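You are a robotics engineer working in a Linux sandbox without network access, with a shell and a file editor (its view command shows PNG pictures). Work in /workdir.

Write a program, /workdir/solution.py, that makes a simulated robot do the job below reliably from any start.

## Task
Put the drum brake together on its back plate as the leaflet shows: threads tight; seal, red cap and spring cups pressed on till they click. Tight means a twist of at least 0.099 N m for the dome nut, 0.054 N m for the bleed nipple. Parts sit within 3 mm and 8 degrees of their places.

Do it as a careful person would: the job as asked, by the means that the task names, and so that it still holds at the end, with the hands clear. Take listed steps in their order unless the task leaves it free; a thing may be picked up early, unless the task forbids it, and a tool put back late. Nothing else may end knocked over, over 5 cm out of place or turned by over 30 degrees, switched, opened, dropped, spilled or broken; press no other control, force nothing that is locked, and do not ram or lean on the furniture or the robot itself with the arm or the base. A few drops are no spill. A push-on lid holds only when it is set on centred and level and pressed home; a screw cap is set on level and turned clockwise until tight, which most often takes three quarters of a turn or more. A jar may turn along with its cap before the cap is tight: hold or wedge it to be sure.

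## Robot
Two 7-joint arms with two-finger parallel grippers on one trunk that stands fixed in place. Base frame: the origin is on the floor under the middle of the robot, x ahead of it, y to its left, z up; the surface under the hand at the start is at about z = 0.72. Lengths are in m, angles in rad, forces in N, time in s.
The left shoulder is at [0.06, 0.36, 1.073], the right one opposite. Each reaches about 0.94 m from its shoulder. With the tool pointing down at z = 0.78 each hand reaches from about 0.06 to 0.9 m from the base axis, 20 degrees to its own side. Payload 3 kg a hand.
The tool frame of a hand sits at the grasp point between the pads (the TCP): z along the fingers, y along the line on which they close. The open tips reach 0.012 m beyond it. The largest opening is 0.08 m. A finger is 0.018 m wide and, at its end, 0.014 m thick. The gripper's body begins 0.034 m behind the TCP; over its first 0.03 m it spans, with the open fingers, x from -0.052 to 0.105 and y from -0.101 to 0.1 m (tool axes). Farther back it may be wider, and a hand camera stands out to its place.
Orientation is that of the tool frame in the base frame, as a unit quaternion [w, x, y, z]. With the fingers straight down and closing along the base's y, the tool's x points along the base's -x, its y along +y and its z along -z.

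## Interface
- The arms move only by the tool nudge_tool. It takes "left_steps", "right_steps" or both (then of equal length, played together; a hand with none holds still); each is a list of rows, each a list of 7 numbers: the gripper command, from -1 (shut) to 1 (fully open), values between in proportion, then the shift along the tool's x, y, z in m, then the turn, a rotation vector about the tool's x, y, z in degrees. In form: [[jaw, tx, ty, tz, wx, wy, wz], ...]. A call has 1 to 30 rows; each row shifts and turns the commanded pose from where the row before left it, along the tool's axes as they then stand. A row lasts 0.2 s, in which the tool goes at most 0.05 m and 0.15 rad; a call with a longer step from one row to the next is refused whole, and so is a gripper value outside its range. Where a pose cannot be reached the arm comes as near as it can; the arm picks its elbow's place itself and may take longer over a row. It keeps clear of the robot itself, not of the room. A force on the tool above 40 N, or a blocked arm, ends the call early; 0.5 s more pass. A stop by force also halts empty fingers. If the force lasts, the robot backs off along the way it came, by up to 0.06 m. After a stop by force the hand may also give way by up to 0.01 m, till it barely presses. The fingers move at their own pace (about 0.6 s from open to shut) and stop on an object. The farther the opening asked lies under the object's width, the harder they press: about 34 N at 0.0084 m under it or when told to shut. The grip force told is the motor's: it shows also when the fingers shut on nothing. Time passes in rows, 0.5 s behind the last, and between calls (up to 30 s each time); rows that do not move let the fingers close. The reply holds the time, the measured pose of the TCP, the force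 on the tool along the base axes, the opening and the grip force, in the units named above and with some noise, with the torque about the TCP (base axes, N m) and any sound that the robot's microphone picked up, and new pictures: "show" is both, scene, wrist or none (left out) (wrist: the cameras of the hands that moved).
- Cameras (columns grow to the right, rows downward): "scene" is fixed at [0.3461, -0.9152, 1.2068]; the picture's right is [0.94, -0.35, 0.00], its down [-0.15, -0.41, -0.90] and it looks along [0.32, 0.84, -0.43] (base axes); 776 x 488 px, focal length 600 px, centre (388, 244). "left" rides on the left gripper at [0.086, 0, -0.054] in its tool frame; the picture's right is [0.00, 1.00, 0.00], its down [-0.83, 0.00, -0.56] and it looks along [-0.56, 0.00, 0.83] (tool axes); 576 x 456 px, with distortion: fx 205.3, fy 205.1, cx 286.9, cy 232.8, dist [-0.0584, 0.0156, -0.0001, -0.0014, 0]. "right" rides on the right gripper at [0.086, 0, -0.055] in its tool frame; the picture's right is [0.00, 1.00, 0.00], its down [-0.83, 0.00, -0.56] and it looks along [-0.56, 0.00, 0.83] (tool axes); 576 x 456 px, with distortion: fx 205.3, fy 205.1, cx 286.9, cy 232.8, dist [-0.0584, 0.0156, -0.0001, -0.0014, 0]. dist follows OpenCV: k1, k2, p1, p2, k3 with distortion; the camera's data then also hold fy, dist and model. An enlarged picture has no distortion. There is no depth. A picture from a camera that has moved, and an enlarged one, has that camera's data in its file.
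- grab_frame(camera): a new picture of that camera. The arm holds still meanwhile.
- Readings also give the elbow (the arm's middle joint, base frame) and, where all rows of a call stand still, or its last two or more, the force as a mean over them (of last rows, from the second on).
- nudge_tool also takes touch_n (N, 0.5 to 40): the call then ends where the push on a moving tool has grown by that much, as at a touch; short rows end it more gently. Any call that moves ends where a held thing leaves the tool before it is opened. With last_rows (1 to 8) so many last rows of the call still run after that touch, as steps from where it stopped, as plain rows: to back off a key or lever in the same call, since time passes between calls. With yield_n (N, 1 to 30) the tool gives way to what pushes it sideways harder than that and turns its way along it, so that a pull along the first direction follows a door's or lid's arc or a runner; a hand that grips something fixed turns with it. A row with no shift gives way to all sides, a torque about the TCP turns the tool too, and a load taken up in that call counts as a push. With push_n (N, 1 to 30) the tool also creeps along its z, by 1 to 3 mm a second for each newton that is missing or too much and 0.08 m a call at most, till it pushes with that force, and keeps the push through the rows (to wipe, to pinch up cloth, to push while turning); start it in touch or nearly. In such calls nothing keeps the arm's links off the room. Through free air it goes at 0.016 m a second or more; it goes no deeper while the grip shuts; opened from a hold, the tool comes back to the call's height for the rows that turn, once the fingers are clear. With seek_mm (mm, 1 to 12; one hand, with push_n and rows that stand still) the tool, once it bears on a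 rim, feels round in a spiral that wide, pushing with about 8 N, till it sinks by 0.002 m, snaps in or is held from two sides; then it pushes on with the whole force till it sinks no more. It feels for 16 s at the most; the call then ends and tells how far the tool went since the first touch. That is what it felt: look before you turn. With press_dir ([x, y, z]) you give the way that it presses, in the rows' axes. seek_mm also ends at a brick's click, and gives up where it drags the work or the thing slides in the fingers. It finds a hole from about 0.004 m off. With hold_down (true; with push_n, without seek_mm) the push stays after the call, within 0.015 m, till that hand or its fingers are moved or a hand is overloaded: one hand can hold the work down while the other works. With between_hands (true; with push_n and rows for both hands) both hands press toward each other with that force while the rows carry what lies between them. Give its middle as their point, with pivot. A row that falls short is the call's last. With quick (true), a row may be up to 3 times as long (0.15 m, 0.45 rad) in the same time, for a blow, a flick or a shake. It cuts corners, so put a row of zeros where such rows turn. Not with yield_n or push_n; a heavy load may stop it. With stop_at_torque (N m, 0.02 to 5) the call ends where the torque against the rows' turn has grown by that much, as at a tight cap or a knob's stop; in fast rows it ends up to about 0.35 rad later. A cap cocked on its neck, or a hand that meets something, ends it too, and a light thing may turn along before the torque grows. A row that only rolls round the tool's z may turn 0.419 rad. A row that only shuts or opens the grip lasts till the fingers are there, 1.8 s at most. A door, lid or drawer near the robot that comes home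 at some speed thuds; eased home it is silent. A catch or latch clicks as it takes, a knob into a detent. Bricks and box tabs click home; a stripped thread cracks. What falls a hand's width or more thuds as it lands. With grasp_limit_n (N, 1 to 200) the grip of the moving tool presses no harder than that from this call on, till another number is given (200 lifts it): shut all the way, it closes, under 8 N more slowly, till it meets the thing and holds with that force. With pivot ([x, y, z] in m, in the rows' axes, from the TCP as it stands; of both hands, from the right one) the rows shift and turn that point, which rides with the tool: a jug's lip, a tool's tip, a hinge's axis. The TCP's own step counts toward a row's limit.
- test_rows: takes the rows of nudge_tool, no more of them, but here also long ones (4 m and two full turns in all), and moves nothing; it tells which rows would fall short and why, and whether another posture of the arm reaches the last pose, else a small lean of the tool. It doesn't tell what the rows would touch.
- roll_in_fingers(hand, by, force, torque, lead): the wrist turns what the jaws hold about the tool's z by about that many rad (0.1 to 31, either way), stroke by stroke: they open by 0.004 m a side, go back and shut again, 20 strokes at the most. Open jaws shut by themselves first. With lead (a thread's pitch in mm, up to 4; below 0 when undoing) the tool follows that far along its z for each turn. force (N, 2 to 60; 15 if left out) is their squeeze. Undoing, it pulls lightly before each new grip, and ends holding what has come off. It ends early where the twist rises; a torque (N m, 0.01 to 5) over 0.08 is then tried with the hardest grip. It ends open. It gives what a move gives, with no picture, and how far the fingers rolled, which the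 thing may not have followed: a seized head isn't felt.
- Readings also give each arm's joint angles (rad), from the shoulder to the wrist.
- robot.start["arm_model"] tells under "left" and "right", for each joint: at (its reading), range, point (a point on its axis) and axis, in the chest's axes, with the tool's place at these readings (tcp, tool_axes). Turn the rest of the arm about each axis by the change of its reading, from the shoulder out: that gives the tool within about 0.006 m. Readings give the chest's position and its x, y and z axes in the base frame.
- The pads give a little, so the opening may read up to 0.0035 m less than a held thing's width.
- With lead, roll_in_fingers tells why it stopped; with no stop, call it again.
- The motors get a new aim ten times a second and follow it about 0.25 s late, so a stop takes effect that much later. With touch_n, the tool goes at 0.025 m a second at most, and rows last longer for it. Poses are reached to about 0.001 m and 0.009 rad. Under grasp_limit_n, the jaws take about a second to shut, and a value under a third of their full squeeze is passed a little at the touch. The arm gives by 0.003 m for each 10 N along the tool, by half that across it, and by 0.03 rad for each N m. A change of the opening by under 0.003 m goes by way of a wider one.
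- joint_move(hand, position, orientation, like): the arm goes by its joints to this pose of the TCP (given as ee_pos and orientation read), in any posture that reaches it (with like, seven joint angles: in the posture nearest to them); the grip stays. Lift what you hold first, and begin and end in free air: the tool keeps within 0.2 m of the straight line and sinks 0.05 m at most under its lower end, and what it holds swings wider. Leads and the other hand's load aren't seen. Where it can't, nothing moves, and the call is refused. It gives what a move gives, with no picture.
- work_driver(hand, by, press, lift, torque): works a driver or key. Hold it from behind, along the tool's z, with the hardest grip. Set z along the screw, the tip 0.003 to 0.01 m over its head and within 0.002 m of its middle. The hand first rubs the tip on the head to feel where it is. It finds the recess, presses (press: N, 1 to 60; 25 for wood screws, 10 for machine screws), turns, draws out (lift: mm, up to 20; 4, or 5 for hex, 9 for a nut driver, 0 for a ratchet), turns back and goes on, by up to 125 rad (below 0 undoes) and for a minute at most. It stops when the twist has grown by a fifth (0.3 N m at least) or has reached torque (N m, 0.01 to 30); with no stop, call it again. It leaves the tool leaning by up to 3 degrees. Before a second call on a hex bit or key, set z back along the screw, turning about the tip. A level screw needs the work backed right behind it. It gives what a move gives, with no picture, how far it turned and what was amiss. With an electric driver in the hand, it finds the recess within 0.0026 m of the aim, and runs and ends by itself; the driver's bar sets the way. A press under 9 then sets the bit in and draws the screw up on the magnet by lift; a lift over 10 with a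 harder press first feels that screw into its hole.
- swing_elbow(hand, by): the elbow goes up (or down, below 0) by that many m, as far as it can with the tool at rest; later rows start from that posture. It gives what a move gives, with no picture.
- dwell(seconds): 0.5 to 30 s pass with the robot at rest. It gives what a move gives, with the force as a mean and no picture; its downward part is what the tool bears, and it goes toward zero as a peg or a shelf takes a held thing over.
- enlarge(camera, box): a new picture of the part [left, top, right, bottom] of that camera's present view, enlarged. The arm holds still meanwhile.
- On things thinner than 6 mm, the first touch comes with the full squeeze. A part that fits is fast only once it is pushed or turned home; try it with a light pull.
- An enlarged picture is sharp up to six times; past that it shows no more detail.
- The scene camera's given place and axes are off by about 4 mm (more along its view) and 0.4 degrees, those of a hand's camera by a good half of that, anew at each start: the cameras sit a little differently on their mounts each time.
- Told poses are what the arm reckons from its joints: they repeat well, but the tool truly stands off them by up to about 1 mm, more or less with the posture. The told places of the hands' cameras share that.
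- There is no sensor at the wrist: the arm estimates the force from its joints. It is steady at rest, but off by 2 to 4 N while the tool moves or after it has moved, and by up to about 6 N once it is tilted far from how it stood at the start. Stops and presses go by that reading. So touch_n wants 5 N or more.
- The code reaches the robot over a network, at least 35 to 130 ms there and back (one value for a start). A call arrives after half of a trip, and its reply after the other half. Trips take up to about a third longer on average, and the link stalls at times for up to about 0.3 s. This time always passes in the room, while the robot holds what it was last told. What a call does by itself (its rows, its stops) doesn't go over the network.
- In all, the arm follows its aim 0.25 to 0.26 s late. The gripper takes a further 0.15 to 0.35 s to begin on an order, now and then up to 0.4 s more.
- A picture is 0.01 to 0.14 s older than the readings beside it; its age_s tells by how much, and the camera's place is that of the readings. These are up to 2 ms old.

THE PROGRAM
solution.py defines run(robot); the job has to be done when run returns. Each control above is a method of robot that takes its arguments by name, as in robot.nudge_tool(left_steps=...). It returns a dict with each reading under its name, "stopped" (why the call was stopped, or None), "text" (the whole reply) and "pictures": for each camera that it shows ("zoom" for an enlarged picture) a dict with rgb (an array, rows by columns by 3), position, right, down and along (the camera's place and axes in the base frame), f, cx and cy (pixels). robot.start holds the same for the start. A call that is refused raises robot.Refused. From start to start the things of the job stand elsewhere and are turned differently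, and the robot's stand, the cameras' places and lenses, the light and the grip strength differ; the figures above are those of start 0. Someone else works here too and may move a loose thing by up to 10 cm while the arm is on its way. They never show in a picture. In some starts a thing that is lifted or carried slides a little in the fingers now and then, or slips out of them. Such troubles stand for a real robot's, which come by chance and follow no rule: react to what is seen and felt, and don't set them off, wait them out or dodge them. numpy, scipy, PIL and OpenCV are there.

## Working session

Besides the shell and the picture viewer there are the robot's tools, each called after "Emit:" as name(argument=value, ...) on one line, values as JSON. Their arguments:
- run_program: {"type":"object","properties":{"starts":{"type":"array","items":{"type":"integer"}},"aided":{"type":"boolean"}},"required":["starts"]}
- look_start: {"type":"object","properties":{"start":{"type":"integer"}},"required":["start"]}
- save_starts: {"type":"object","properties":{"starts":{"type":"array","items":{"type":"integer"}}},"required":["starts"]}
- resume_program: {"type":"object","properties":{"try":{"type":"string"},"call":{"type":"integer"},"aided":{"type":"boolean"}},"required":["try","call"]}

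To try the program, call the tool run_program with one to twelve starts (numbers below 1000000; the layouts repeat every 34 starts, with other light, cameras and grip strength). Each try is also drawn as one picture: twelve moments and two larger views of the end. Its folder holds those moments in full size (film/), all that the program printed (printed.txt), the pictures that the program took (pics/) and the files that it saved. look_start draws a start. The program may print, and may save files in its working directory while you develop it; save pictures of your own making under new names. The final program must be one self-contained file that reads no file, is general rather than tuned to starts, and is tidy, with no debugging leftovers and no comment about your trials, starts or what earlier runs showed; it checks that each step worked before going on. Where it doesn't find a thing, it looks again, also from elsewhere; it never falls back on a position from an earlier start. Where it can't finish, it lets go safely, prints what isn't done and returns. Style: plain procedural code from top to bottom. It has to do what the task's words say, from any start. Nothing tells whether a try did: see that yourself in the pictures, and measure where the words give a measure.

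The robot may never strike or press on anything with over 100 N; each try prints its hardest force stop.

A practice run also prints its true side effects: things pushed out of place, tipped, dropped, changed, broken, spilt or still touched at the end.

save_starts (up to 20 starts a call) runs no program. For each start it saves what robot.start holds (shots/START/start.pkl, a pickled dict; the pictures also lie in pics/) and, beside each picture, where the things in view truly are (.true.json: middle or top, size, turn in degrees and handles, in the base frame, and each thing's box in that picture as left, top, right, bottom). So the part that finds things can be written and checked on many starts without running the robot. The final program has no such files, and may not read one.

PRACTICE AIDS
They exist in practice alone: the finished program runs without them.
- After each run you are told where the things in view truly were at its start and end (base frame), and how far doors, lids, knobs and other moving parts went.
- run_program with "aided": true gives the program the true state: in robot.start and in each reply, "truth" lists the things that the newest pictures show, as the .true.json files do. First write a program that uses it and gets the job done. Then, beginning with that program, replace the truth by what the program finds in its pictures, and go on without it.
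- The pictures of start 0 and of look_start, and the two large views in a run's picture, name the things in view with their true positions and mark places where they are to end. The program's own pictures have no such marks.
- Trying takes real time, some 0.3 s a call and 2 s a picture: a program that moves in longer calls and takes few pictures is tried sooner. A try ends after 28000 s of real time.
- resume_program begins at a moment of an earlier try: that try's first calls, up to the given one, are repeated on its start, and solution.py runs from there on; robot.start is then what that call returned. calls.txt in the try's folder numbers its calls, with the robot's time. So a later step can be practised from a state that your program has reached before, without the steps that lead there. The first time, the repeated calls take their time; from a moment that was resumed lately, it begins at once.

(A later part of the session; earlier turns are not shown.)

View /workdir/dev/m.png

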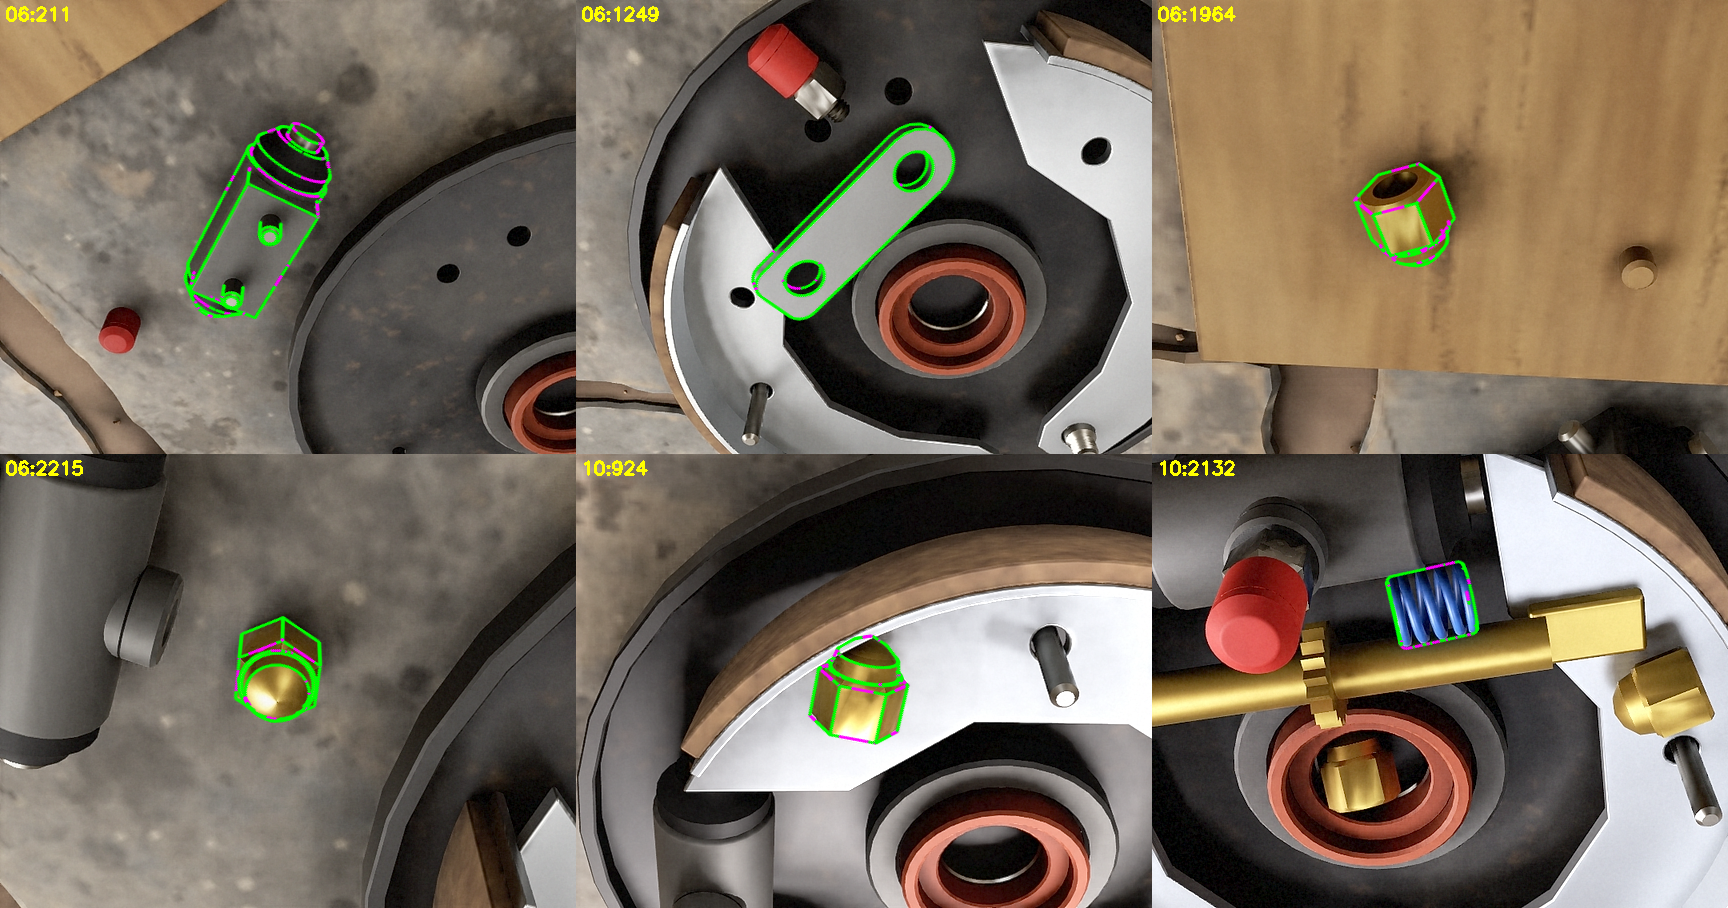

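```bash
cd /workdir/dev; wc -l src/*; cat src/h_handle.py
```

```text
  181 src/a_geo.py
  177 src/b_models.py
  146 src/c_see.py
  237 src/d_arm.py
  143 src/e_plan.py
  163 src/f_watch.py
  374 src/g_find.py
  215 src/h_handle.py
  132 src/i_fit.py
  123 src/k_run.py
 1891 total

# ---------------------------------------------------------------- picking up and setting down


def note_attempt(job, hand, thing, pose):
    job.attempt = SimpleNamespace(hand=hand, thing=thing, pose=pose)


def grip(job, thing, goals, **wishes):
    """Looks at the thing from close by and shuts the fingers on it, so that it can be taken to a goal."""
    hands = HANDS
    for _ in range(4):
        _, hold = best_hold(job, thing, thing.pose, goals, hands=hands, **wishes)
        if hold is None:
            raise Cornered(f"the {thing.kind.name} cannot be taken hold of")
        hand, hands, before = hold.hand, [hold.hand], thing.pose
        note_attempt(job, hand, thing, hold.pose)
        set_jaws(job, hand, hold.wide)
        travel(job, hand, raised(job, hand, shift(z=16) @ hold.pose, min(top_of(thing), hold.pose[2, 3]) + 8))
        if not sight(job, hand, thing):
            lose(thing)
        step = step_between(before, thing.pose)
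        if length(step[:3]) < 2.5 and length(step[3:]) < 4:
            break
    goal = thing.pose @ hold.twin @ inverse(hold.place)
    home_in(job, hand, shift(z=tool(job, hand)[2, 3] - goal[2, 3] - 5) @ goal)
    if descend(job, hand, tool(job, hand)[2, 3] - goal[2, 3], 2.5, 8)["stopped"]:
        if tool(job, hand)[2, 3] > goal[2, 3] + 2.5:
            raise Setback(f"the fingers met something on their way to the {thing.kind.name}")
        ascend(job, hand, 0.7)
    set_jaws(job, hand, 0)
    if not hold.least + 0.5 < opening(job, hand) < hold.width + 2.5:
        raise Setback(f"the grip on the {thing.kind.name} is not right")
    hold.pose, centred = tool(job, hand), hold.place[1, 3]
    hold.gripped = hold.place = inverse(hold.pose) @ thing.pose @ hold.twin
    hold.place[1, 3] = centred
    return hold


def take(job, thing, goals):
    job.held = grip(job, thing, goals)
    ascend(job, job.held.hand, 22, 4)
    check_held(job, look_held(job))


def look_held(job):
    held = job.held
    return look(job, held.hand, (tool(job, held.hand) @ held.place)[:3, 3], 2 * held.thing.body["radius"] + 26)


def check_held(job, view):
    """Makes sure how the thing sits in the fingers, unless they squash it out of its shape."""
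    held = job.held
    if opening(job, held.hand) > held.width - 3.5 and not sight_held(job, view):
        lose(held.thing, "has shifted in the fingers")


def release(job):
    held, job.held = job.held, None
    held.thing.pose = tool(job, held.hand) @ held.place
    set_jaws(job, held.hand, held.width + 6)


def put_back(job):
    """Returns the held thing to where it was taken from."""
    held = job.held
    travel(job, held.hand, shift(z=25) @ held.pose)
    home_in(job, held.hand, shift(z=15) @ held.pose)
    descend(job, held.hand, tool(job, held.hand)[2, 3] - held.pose[2, 3], 1.5, 5)
    release(job)


def height_over(job, goal):
    return (tool(job, job.held.hand) @ job.held.place)[2, 3] - goal[2, 3]


def choose_goal(job, goals):
    """The goal that suits the thing best as it now sits in the fingers."""
    held = job.held
    _, goal = landing(job, held, [shift(z=2) @ goal for goal in goals], 8)
    if goal is None:
        lose(held.thing, "cannot be set down as it is held")
    goal = shift(z=-2) @ goal
    note_attempt(job, held.hand, held.thing, goal @ inverse(held.place))
    return goal


def set_down(job, goals):
    hand, thing = job.held.hand, job.held.thing
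    goal = choose_goal(job, goals)
    travel(job, hand, shift(z=14) @ goal @ inverse(job.held.place))
    check_held(job, look_held(job))
    home_in(job, hand, shift(z=8) @ goal @ inverse(job.held.place))
    descend(job, hand, height_over(job, goal) + 2.5, 1, 5)
    release(job)
    glide(job, hand, tool(job, hand) @ shift(z=-16), 4)
    ascend(job, hand, 16)
    thing.pose = lowered(thing.body, at_rest(thing.kind, thing.pose))
    if not sight(job, hand, thing):
        lose(thing)


def upright_hand(job, position):
    """The hand for upright work at this place: the one in use, unless the other reaches it better."""
    return max(HANDS, key=lambda hand: min(slack(hand, posed(position, 0)), 25) + (hand == job.busy))


def touch_top(job, thing, top, width, way=(0, 0)):
    """Sets the fingertips on a point on top of a thing, turned so that they are free to go that way."""
    middle = top + TIP * UP
    hand, points = upright_hand(job, middle), obstacles(job, middle, thing)
    poses = [posed(middle, heading, (0, lean, 0)) for heading in range(0, 360, 15) for lean in (0, -15, 15, -30)]
    costs = [strain(hand, pose, 8) + shunned(job, hand, pose)
             + sum(cramped(room(shift(*spot, -1) @ pose, points, width, width)) for spot in ((0, 0), way))
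             for pose in poses]
    if min(costs) == np.inf:
        raise Cornered(f"the {thing.kind.name} cannot be got at")
    pose = poses[np.argmin(costs)]
    note_attempt(job, hand, thing, pose)
    set_jaws(job, hand, width)
    travel(job, hand, shift(z=9) @ pose)
    home_in(job, hand, shift(z=2) @ pose)
    descend(job, hand, 6, 0.7, 5)


def draw_out(job, thing):
    """Drags a thing that lies too close to something toward free space, or else slides the plate away from it."""
    here, cloud = thing.pose[:2, 3], carry(thing.pose, thing.body["cloud"])
    points = obstacles(job, thing.pose[:3, 3], thing)
    walls = cKDTree(np.r_[points[points[:, 2] > thing.pose[2, 3] - 3, :2], [here + (200, 0)]])
    way = max(circle(24), key=lambda way: walls.query(here + np.outer((0.3, 0.6, 1), way))[0].sum() - way[0] / 4)
    top = cloud[np.argmax(cloud[:, 2] - np.linalg.norm(cloud[:, :2] - here, axis=1) / 20)]
    try:
        touch_top(job, thing, top, 0, way)
        glide(job, job.busy, shift(*way) @ tool(job, job.busy), 1.5)
        ascend(job, job.busy, 20, 3)
        thing.pose = shift(*way * 0.7) @ thing.pose
    except Cornered:
        if thing.pose[2, 3] > TABLE + PLATE_FLOOR or length(here - job.plate.pose[:2, 3]) > PLATE_RADIUS + 30:
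            lose(thing, "cannot be got at")
        bring_plate(job, here, PLATE_RADIUS + 50)
    thing.missing = True
    if not find(job, thing, []):
        lose(thing)


def free_spots(job, thing, shun):
    """A few roomy places on the table that both arms reach, the best first."""
    points = np.concatenate([shun, *(cloud[:, :2] for cloud in clouds(job, thing))])
    spots = np.array([(x, y) for x in range(390, 740, 15) for y in range(-420, 421, 15)], float)
    space = cKDTree(points).query(spots)[0] - thing.body["radius"]
    stretch = np.hypot(spots[:, 0] - 60, abs(spots[:, 1]) + 360)
    costs = np.where(space > 12, np.maximum(stretch - 680, 0) / 3 - np.minimum(space, 70), np.inf)
    costs += np.linalg.norm(spots - thing.pose[:2, 3], axis=1) / 40
    chosen = []
    while len(chosen) < 3 and costs.min() < np.inf:
        chosen.append(spots[costs.argmin()])
        costs[np.linalg.norm(spots - chosen[-1], axis=1) < 90] = np.inf
    return chosen


def standings(kind, spot, rest, yaws=range(0, 360, 30)):
    return [lowered(kind.body, shift(*spot) @ turn(z=yaw) @ rest) for yaw in yaws]


def ways_to_leave(kind, spot, index, present, yaws=range(0, 360, 30)):
    """Poses for letting go of a part at this spot; a stout one may be left tipped, to settle on the new rest."""
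    tilts = (0,)
    if index != present and kind.body is SHOE:
        tilts = (0, 22) if index == 1 else (25, 48)
    elif index != present and len(kind.twins) > 2 and kind.body is not NIPPLE:
        tilts = (10, 22)
    axis = unit(turn_of(kind.rests[index + np.sign(present - index)] @ inverse(kind.rests[index])))
    poses = [pose for tilt in tilts for pose in standings(kind, spot, turn(*axis * tilt) @ kind.rests[index], yaws)]
    return [pose @ twin for pose in poses for twin in kind.twins[::2 if len(kind.twins) > 6 else 1]]


def onward_cost(job, thing, start, goals, index, wanted):
    """The cost of getting the thing from this rest to a goal, or else to the next rest toward the wanted one."""
    cost, _ = best_hold(job, thing, start, goals)
    if cost == np.inf and index != wanted:
        places = ways_to_leave(thing.kind, start[:2, 3], index + np.sign(wanted - index), index)
        cost = 40 + best_hold(job, thing, start, places)[0]
    return cost


def restand(job, thing, goals=(), limit=np.inf, shun=np.empty((0, 2))):
    """Moves the thing to a free spot, from where a goal costs less than the limit; tells whether there was one."""
    kind = thing.kind
    present = nearest_rest(kind, thing.pose)[0]
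    wanted = nearest_rest(kind, goals[0])[0] if goals else present if kind.body is SHOE else 0
    rests = range(wanted, present + 1) or range(wanted, present - 1, -1)
    for index, spot in product(rests, free_spots(job, thing, shun)):
        places = ways_to_leave(kind, spot, index, present)
        if goals and best_hold(job, thing, thing.pose, places)[1]:
            costs = np.array([onward_cost(job, thing, start, goals, index, wanted)
                              for start in standings(kind, spot, kind.rests[index])])
            places = ways_to_leave(kind, spot, index, present, 30 * np.flatnonzero(costs < min(limit, costs.min() + 4)))
        if places and best_hold(job, thing, thing.pose, places)[1]:
            take(job, thing, places)
            set_down(job, places)
            return True
    return False


def fetch(job, thing, goals):
    """Picks the thing up so that it can go to a goal, after setting it down in handier ways if need be."""
    for _ in range(6):
        try:
            cost, _ = best_hold(job, thing, thing.pose, goals)
            if cost < 14 or not restand(job, thing, goals, cost - 2):
                return take(job, thing, goals)
        except Cornered:
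            draw_out(job, thing)
    lose(thing, "does not come to lie handily")
```

```bash
cd /workdir/dev; cat src/i_fit.py
```

```text
# ---------------------------------------------------------------- fitting a part

SEATED = 1.8


def seat_goals(job, kind, seat):
    """The poses in which the part may be let go at its seat; a thread is let go as soon as it is set on."""
    pose = shift(z=kind.entry - 1 if kind.torque else 0) @ seat_pose(job, kind, seat)
    return [pose @ twin for twin in kind.twins]


def line_up(job, seat):
    """Brings the held part just over its seat by sight, and returns its pose at the seat."""
    held = job.held
    hand, kind = held.hand, held.thing.kind
    twin = inverse(seat_goals(job, kind, seat)[0]) @ choose_goal(job, seat_goals(job, kind, seat))
    for _ in range(4):
        hover = shift(z=kind.entry + 11) @ seat_pose(job, kind, seat) @ twin @ inverse(held.place)
        travel(job, hand, hover)
        views = [look_held(job), look_plate(job, hand)]
        check_held(job, views[0])
        if not sight_plate(job, views):
            lose(job.plate)
        for mate in mates(job, kind):
            sight_seated(job, mate, views)
        goal = seat_pose(job, kind, seat) @ twin
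        error = step_between(hover, shift(z=kind.entry + 11) @ goal @ inverse(held.place))
        if length(error[:3]) < 2.5 and length(error[3:]) < 3:
            break
    home_in(job, hand, shift(z=kind.entry + 1) @ goal @ inverse(held.place))
    return goal


def set_on(job, seat):
    """Lowers the held part on to its seat, feels for the way in where it catches, and lets go."""
    hand, kind = job.held.hand, job.held.thing.kind
    goal = line_up(job, seat)
    job.clicked = False
    descend(job, hand, height_over(job, goal) + 3, 1, 6)
    if not kind.torque and not job.clicked and (kind.click or height_over(job, goal) > SEATED):
        press(job, hand, 10 if kind.click else 7)
    if not kind.torque and not job.clicked and height_over(job, goal) > 2:
        press(job, hand, 8, seek_mm=4)
    for force in (15, 20) if kind.click else () if kind.torque else (12,):
        if not job.clicked and (kind.click or height_over(job, goal) > SEATED):
            press(job, hand, force)
    if not kind.torque and not job.clicked and height_over(job, goal) > 4:
        raise Setback(f"the {kind.name} does not go in")
    release(job)


def press_with_tips(job, thing):
    """Presses a part from above with the fingertips till it clicks."""
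    touch_top(job, thing, np.r_[thing.pose[:2, 3], top_of(thing)], max(0, 2 * thing.body["points"][:, 0].max() - 14))
    for force in 12, 20, 28:
        if not job.clicked:
            press(job, job.busy, force)
    if not job.clicked:
        raise Setback(f"the {thing.kind.name} does not click")


def wrist_twist(job, hand):
    return attitude(hand, tool(job, hand))[2]


def roll(job, hand, angle, pace, pitch=0.0):
    """Rolls the tool clockwise about its own axis, along a thread of that pitch."""
    count = int(np.ceil(abs(angle) / pace))
    row = 0, 0, pitch * angle / 360 / count / 1000, 0, 0, angle / count
    play(job, hand, [row] * count)


def stroke(job, hand, kind, step):
    """Turns the gripped hexagon as far as the wrist goes; tells whether it is so tight as to force the jaws apart."""
    least, sweep = opening(job, hand), wrist_twist(job, hand) + 85
    for done in np.arange(0, sweep - 5, step):
        roll(job, hand, min(step, sweep - done), 8, kind.pitch)
        least = min(least, opening(job, hand))
        if opening(job, hand) > least + 0.5:
            return True
    return False


def screw_in(job, thing, seat):
    """Turns a part that is set on its thread till it is tight, with a grip that gives way at well over that twist."""
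    kind, hand = thing.kind, upright_hand(job, thing.pose[:3, 3])
    grasp = min(kind.grasps, key=lambda grasp: grasp.cost + grasp.pose[2, 2])
    squeeze = 2.6 * kind.torque / (grasp.width / 1000 / np.sqrt(3))
    upright = shift(*thing.pose[:3, 3]) @ turn(z=bearing(thing.pose[:3, 0]))
    starts = [upright @ twin @ grasp.pose for twin in kind.twins]
    start = min(starts, key=lambda pose: abs(attitude(hand, pose)[2] - 100))
    note_attempt(job, hand, thing, start)
    set_jaws(job, hand, grasp.width + 10)
    travel(job, hand, shift(z=20) @ start)
    home_in(job, hand, shift(z=12) @ start)
    descend(job, hand, tool(job, hand)[2, 3] - start[2, 3], 2, 8)
    home = seat_pose(job, kind, seat)[2, 3]
    to_go, sunk = max(thing.pose[2, 3] - home, 0), 0.0
    for _ in range(16):
        set_jaws(job, hand, 0, squeeze)
        if not -2 < opening(job, hand) - grasp.width < 3:
            raise Setback(f"the grip on the {kind.name} is not right")
        before = wrist_twist(job, hand)
        tight = stroke(job, hand, kind, 78 if to_go - sunk > 2 else 16)
        set_jaws(job, hand, grasp.width + 10)
        if tight:
            thing.pose = shift(*start[:2, 3], home) @ turn(z=bearing(tool(job, hand)[:3, 0]))
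            return
        sunk = min(sunk + kind.pitch * (before - wrist_twist(job, hand)) / 360, to_go)
        roll(job, hand, -60 * max(round((100 - wrist_twist(job, hand)) / 60), 1), 15)
        error = start[:3, 3] - sunk * UP - tool(job, hand)[:3, 3]
        if length(error) > 0.6:
            glide(job, hand, shift(*error * 0.7) @ tool(job, hand))
    raise Setback(f"the {kind.name} does not get tight")


def install(job, thing, seat):
    kind = thing.kind
    height = kind.entry + 1.5 if kind.torque or kind.click else SEATED
    if not on_seat(job, thing, seat, height):
        fetch(job, thing, seat_goals(job, kind, seat))
        set_on(job, seat)
        check_seat(job, thing, seat, height)
    if kind.torque:
        screw_in(job, thing, seat)
        check_seat(job, thing, seat, SEATED)
    if kind.click and not job.clicked:
        press_with_tips(job, thing)
        thing.pose = seat_pose(job, kind, seat)
        check_seat(job, thing, seat, SEATED)
    thing.seat = inverse(job.plate.pose) @ thing.pose
```

```bash
cd /workdir/dev; cat src/d_arm.py src/k_run.py
```

```text
# ---------------------------------------------------------------- arms and cameras

HANDS = ("left", "right")
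SIDE = {"left": 1, "right": -1}
STRETCH = 719.0
CAMERA = shift(85.6, 0, -54.8) @ turn(y=-34.21) @ turn(z=90)


class Setback(Exception):
    """A step did not go as meant."""


class Cornered(Setback):
    """The fingers have no way to a thing."""


def lose(thing, how="is not where it should be"):
    """Gives up the step, so that the thing is looked for anew."""
    thing.missing = True
    raise Setback(f"the {thing.kind.name} {how}")


def order(job, control, **arguments):
    """Calls the robot, keeps its readings, and notes clicks and a part that slips out."""
    try:
        reply = getattr(job.robot, control)(**arguments)
    except job.robot.Refused as refusal:
        raise Setback(f"the robot refused a move: {refusal}")
    job.now.update(reply)
    sounds = [entry for entry in reply["text"].splitlines() if entry.startswith("heard")]
    job.clicked |= any("snap" in sound or "click" in sound for sound in sounds)
    held = job.held
    if held and ("held thing left" in (reply["stopped"] or "") or opening(job, held.hand) < held.least):
        job.held, held.thing.pose = None, tool(job, held.hand) @ held.place
        lose(held.thing, "has slipped out")
    return reply


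def tool(job, hand):
    pose = shift(*np.multiply(job.now[hand + "_ee_pos"], 1000))
    pose[:3, :3] = Rotation.from_quat(np.roll(job.now[hand + "_orientation"], -1)).as_matrix()
    return pose


def opening(job, hand):
    return 1000 * job.now[hand + "_grip_width"]


def from_shoulder(hand, pose):
    return pose[..., :3, 3] - (60, 360 * SIDE[hand], 1073)


def slack(hand, pose):
    """How much farther the arm could stretch at these poses of the tool."""
    axis = pose[..., :3, 2]
    flange = from_shoulder(hand, pose) - 207 * axis
    axial = np.sum(flange * axis, -1)
    return STRETCH - np.hypot(np.linalg.norm(flange - axial[..., None] * axis, axis=-1) - 88, axial)


def attitude(hand, pose):
    """Splits the tool's orientation into a heading and a lean in its own axes; also gives the wrist's twist."""
    up = pose[..., 2, :3]
    lean = unit(np.cross(UP, up)) * np.degrees(np.arccos(np.clip(-up[..., 2:], -1, 1)))
    heading = np.degrees(np.arctan2(-pose[..., 1, 0] - pose[..., 0, 1], pose[..., 1, 1] - pose[..., 0, 0]))
    middle = bearing(from_shoulder(hand, pose)) - 45 * SIDE[hand]
    twist = (heading - middle + 180) % 360 - 180
    return middle + twist, lean, twist


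def posed(position, heading, lean=(0, 0, 0)):
    return shift(*position) @ turn(z=heading) @ DOWN @ turn(*lean)


def follow(job, hand, path, **options):
    """Plays the tool through the poses, a row each, till they end or a call is stopped."""
    steps = [inverse(a) @ b for a, b in zip([tool(job, hand), *path], path)]
    rows = [np.r_[step[:3, 3] / 1000, turn_of(step)] for step in steps]
    for first in range(0, len(rows), 30):
        reply = play(job, hand, rows[first:first + 30], **options)
        if reply["stopped"] or length(tool(job, hand)[:3, 3] - path[min(first + 30, len(path)) - 1][:3, 3]) > 15:
            break
    return reply


def line(start, goal, pace):
    step = step_between(start, goal)
    count = int(max(length(step[:3]) / pace, length(step[3:]) / 7)) + 1
    return [nudged(start, step * k / count) for k in range(1, count + 1)]


def glide(job, hand, goal, pace=12, **options):
    return follow(job, hand, line(tool(job, hand), goal, pace), **options)


def arrived(job, hand, goal, within=3):
    step = step_between(tool(job, hand), goal)
    return length(step[:3]) < within and length(step[3:]) < within


def hand_corners(width):
    tips = np.multiply(TIP_CORNERS + (0, width / 2, 0), [[(x, y, 1)] for x in (-1, 1) for y in (-1, 1)])
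    return np.r_[tips.reshape(-1, 3), BOX_CORNERS]


def raised(job, hand, pose, height):
    """The pose, lifted if need be till the hand and what it holds are at that height."""
    points = hand_corners(opening(job, hand))
    if job.held and job.held.hand == hand:
        points = np.r_[points, carry(job.held.place, job.held.thing.body["points"])]
    return shift(z=max(0, height - carry(pose, points)[:, 2].min())) @ pose


def safe_height(job):
    return 25 + max([TABLE + 60] + [points[:, 2].max() for points in clouds(job)])


def overhead_path(job, hand, goal):
    """Poses that lead up over everything on the table, across, and down to the goal."""
    here, height = tool(job, hand), safe_height(job)
    start, end = raised(job, hand, here, height), raised(job, hand, goal, height)
    (heading, lean, _), (new_heading, new_lean, _) = attitude(hand, start), attitude(hand, end)
    swing = abs(new_heading - heading) + length(new_lean - lean)
    count = int(1.25 * max(length(end[:3, 3] - start[:3, 3]) / 40, swing / 8)) + 2
    speeds = np.minimum(np.minimum(np.arange(count), np.arange(count)[::-1]) + 1, 1 + count / 6)
    across = [posed(start[:3, 3] + (end - start)[:3, 3] * share, heading + (new_heading - heading) * share,
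                    lean + (new_lean - lean) * share) for share in np.cumsum(speeds) / speeds.sum()]
    across = [raised(job, hand, pose, height) for pose in across]
    across = [pose for a, b in zip([start, *across], across) for pose in line(a, b, 45)]
    return line(here, start, 20) + across + line(end, goal, 20)


def travel(job, hand, goal):
    """Takes the tool to the goal, once the other arm is out of the way."""
    if job.busy not in (None, hand):
        travel(job, job.busy, parking(job.busy))
    job.busy = hand
    for attempt in range(4):
        if attempt == 2:
            renew_posture(job, hand)
        if follow(job, hand, overhead_path(job, hand, goal))["stopped"]:
            raise Setback(f"the {hand} arm was stopped on its way: {job.now['stopped']}")
        if abs(job.now[hand + "_joint angles"][2]) > 1:
            order(job, "swing_elbow", hand=hand, by=0.3)
        if arrived(job, hand, goal):
            return
    raise Setback(f"the {hand} arm does not get there")


def renew_posture(job, hand):
    """Unwinds an arm that has come to the end of a joint, high over the table."""
    goal = posed((560, 360 * SIDE[hand], 1040), 0)
    follow(job, hand, overhead_path(job, hand, goal))
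    order(job, "joint_move", hand=hand, position=(goal[:3, 3] / 1000).tolist(), orientation=[0.0, 0.0, 1.0, 0.0],
          like=[0.0, 0.0, 0.0, 2.1, 0.0, 1.0, 0.0])


def parking(hand):
    return posed((380, 500 * SIDE[hand], 1000), 0)


def home_in(job, hand, goal):
    """Sinks to the goal in short steps and corrects with each; that way the joints settle best."""
    for _ in range(12):
        here = tool(job, hand)
        error = step_between(here, goal)
        if error[2] > -0.7:
            return
        step = error * (0.7 if length(error[:2]) < 1 else 1)
        step[2] = max(error[2], -2.5)
        if follow(job, hand, line(here, nudged(here, step), 1.4))["stopped"]:
            raise Setback(f"the {hand} hand was stopped: {job.now['stopped']}")


def descend(job, hand, depth, pace, touch):
    return glide(job, hand, shift(z=-depth) @ tool(job, hand), pace, touch_n=touch)


def ascend(job, hand, height, pace=6):
    return glide(job, hand, shift(z=height) @ tool(job, hand), pace)


def play(job, hand, rows, **options):
    """Plays rows of shifts in m and turns in degrees, with the jaws as they are."""
    return order(job, "nudge_tool", **{hand + "_steps": [[job.jaw[hand], *map(float, row)] for row in rows]}, **options)


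def press(job, hand, force, **options):
    """Pushes straight down with this force, then eases off."""
    down = -tool(job, hand)[2, :3]
    play(job, hand, np.zeros((8, 6)), push_n=force, press_dir=down.tolist(), **options)
    play(job, hand, [np.r_[down * -0.0002 * force, 0, 0, 0]])


def set_jaws(job, hand, width, squeeze=200):
    job.jaw[hand] = float(np.clip(width / 40 - 1, -1, 1))
    if play(job, hand, np.zeros((1, 6)), grasp_limit_n=squeeze)["stopped"]:
        play(job, hand, np.zeros((1, 6)))


def look(job, hand, point, size):
    """An enlarged picture, about `size` high, round a point in the base frame, without the hand's body at its foot."""
    lens = job.robot.start["pictures"][hand]
    rows, columns = lens["rgb"].shape[:2]
    local = carry(inverse(tool(job, hand) @ job.camera[hand]), point)
    depth = max(local[2], 20)
    corners = (local[:2] + np.array([[-1.0], [1.0]]) * size / 2 * np.array([columns / rows, 1])) / depth
    corners /= 1 + 0.035 * np.sum(np.square(corners.mean(0)))
    low, high = corners * lens["f"] + (lens["cx"], lens["cy"])
    half = np.clip((high - low) / 2, (columns / 12, rows / 12), (columns / 2, rows / 2))
    middle = np.clip((low + high) / 2, half, (columns, rows) - half)
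    box = [int(v) for v in (*(middle - half), *(middle + half))]
    picture = order(job, "enlarge", camera=hand, box=box)["pictures"]["zoom"]
    here = tool(job, hand)
    fingers = [(FINGER, here @ turn(z=side) @ shift(y=opening(job, hand) / 2)) for side in (0, 180)]
    rgb = picture["rgb"][:max(int(picture["cy"] + 0.76 * picture["f"]), 20)]
    return dict(rgb=rgb, image=developed(rgb), pose=here @ job.camera[hand], f=picture["f"],
                centre=np.array([picture["cx"], picture["cy"]]) - 0.5, screens=fingers, hand=hand)


def calibrate(job, hand):
    """Finds how the camera really sits on its mount, from where it sees the open fingers."""
    here = tool(job, hand)
    views = [look(job, hand, carry(here, (0, y, 0)), 42) for y in (47, -47)]
    for view in views:
        view.update(pose=job.camera[hand], screens=[])
    give = [5, 5, 5, 0.2, 0.2, 0.2]
    tries = [shift(0.53 * up - 0.85 * far, y, 0.85 * up + 0.53 * far)
             for far in range(-12, 13, 2) for y in np.arange(-5, 5.1, 0.7) for up in np.arange(-5, 5.1, 0.7)]
    fits = [fit(OPEN_FINGERS, pose, views, give, 1.0, belief=np.eye(4))
            for pose in likeliest(OPEN_FINGERS, tries, views, 0.5, 5)]
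    pose, met = max(fits, key=lambda found: found[1])
    if met > 0.4:
        job.camera[hand] = inverse(pose) @ job.camera[hand]
    return met > 0.4


# ---------------------------------------------------------------- the job


def drag_target(job, point, distance):
    """Where to slide the plate so that both arms reach it, that far from a point, and the parts that are in the way."""
    here = job.plate.pose[:2, 3]
    trees = [(thing, cKDTree(carry(thing.pose, thing.body["cloud"])[:, :2])) for thing in others(job, job.plate)
             if thing.seat is None]
    ways = np.array([(x, y) for x in range(-260, 21, 10) for y in range(-150, 151, 10)], float)
    paths = here + ways[:, None] * np.linspace(0.1, 1, 10)[:, None]
    stretch = np.sort([np.linalg.norm(here + ways - (60, 360 * side), axis=1) for side in (-1, 1)], axis=0)
    costs = np.maximum(stretch - 685, 0).T @ (3, 0.6) + np.linalg.norm(ways, axis=1) / 6 + 10 * ways.any(1)
    costs += 3 * np.maximum(distance - np.linalg.norm(here + ways - point, axis=1), 0)
    blocking = []
    for thing, tree in trees:
        keep = min(PLATE_RADIUS + 14, tree.query(here)[0] - 1)
        blocking.append((tree.query(paths)[0] < keep).any(1) & ways.any(1))
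        costs += blocking[-1] * (25 if thing.kind.seats else 1e6)
    best = costs.argmin()
    return here + ways[best], [thing for (thing, _), blocks in zip(trees, blocking) if blocks[best]]


def bring_plate(job, point=(0, 0), distance=0):
    """Slides the plate by its boss to where the arms can work on it upright, at least that far from a point."""
    plate = job.plate
    for _ in range(8):
        target, blockers = drag_target(job, point, distance)
        way = np.r_[target - plate.pose[:2, 3], 0]
        if length(way) < 15:
            return
        if blockers:
            lane = np.concatenate([circle(radius, plate.pose[:2, 3] + way[:2] * share)
                                   for share in np.linspace(0, 1, 12) for radius in (30, 60, 90, PLATE_RADIUS + 30)])
            if not restand(job, blockers[0], shun=lane):
                return
            continue
        hold = grip(job, plate, [shift(*way) @ plate.pose], spare=10,
                    suits=lambda pose: abs(pose[:3, 1] @ unit(way)) > 0.6)
        way[:2] = target - plate.pose[:2, 3]
        glide(job, hold.hand, shift(*way) @ tool(job, hold.hand), 6)
        move_plate(job, shift(*((tool(job, hold.hand) @ hold.place)[:2, 3] - plate.pose[:2, 3])) @ plate.pose)
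        set_jaws(job, hold.hand, hold.wide)
        ascend(job, hold.hand, 45)
        if not sight(job, hold.hand, plate):
            lose(plate)


def get_ready(job):
    for hand in HANDS:
        job.busy = None
        for heading in 0, 40, -40:
            travel(job, hand, parking(hand) @ turn(z=heading))
            if calibrate(job, hand):
                break


def fit_part(job, kind, seat):
    """Fits the nearest loose part of this kind to the seat; of the shoes, rather one that lies the right way up."""
    goal = job.plate.pose @ seat
    facing = 1000 * seat[2, 2] * (kind.body is SHOE)
    thing = min(loose(job, kind), key=lambda thing: length((thing.pose - goal)[:3, 3]) - facing * thing.pose[2, 2])
    install(job, thing, seat)


def free_hand(job):
    """Puts back what the hand holds, lets go and draws the hand up."""
    if job.held:
        put_back(job)
    else:
        set_jaws(job, job.busy, opening(job, job.busy) + 6)
    ascend(job, job.busy, 40)


def recover(job):
    """After a setback: frees the hand and finds again what may have moved, sliding the plate off what it may hide."""
    attempt, job.attempt = job.attempt, None
    if attempt and not any(thing.missing for thing in job.things):
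        job.failures.append(attempt)
        attempt.thing.missing = True
    free_hand(job)
    for thing in job.things:
        if thing.missing and thing.pose is not None:
            if not find(job, thing, []):
                if thing.kind.seats:
                    bring_plate(job, job.plate.pose[:2, 3], 125)
                lose(thing, "is nowhere to be seen")
            if thing is job.plate:
                bring_plate(job)


def persist(job, step, tries):
    """Does a step, recovering from setbacks; tells whether it got done."""
    job.attempt, job.clicked = None, False
    for attempt in range(tries):
        try:
            if attempt:
                recover(job)
            step(job)
            return True
        except Setback as setback:
            print(f"Setback: {setback}.")
    return False


def retire(job):
    if job.held or job.attempt:
        free_hand(job)
    travel(job, job.busy, parking(job.busy))


def run(robot):
    things = [SimpleNamespace(kind=kind, body=kind.body, pose=None, seat=None, missing=True)
              for kind in SEARCH_ORDER for _ in kind.seats or [None]]
    job = SimpleNamespace(robot=robot, now=dict(robot.start), jaw=dict(left=1, right=1), busy=None, held=None,
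                          camera=dict(left=CAMERA, right=CAMERA), white={}, things=things, plate=things[0], failures=[])
    to_fit = [(kind, seat) for kind in STEPS for seat in kind.seats]
    if persist(job, get_ready, 2) and persist(job, survey, 2):
        persist(job, bring_plate, 6)
        while to_fit and persist(job, partial(fit_part, kind=to_fit[0][0], seat=to_fit[0][1]), 7):
            to_fit.pop(0)
    persist(job, retire, 2)
    print("Not done: " + ", ".join(kind.name for kind, _ in to_fit) + "." if to_fit else "The brake is put together.")
```

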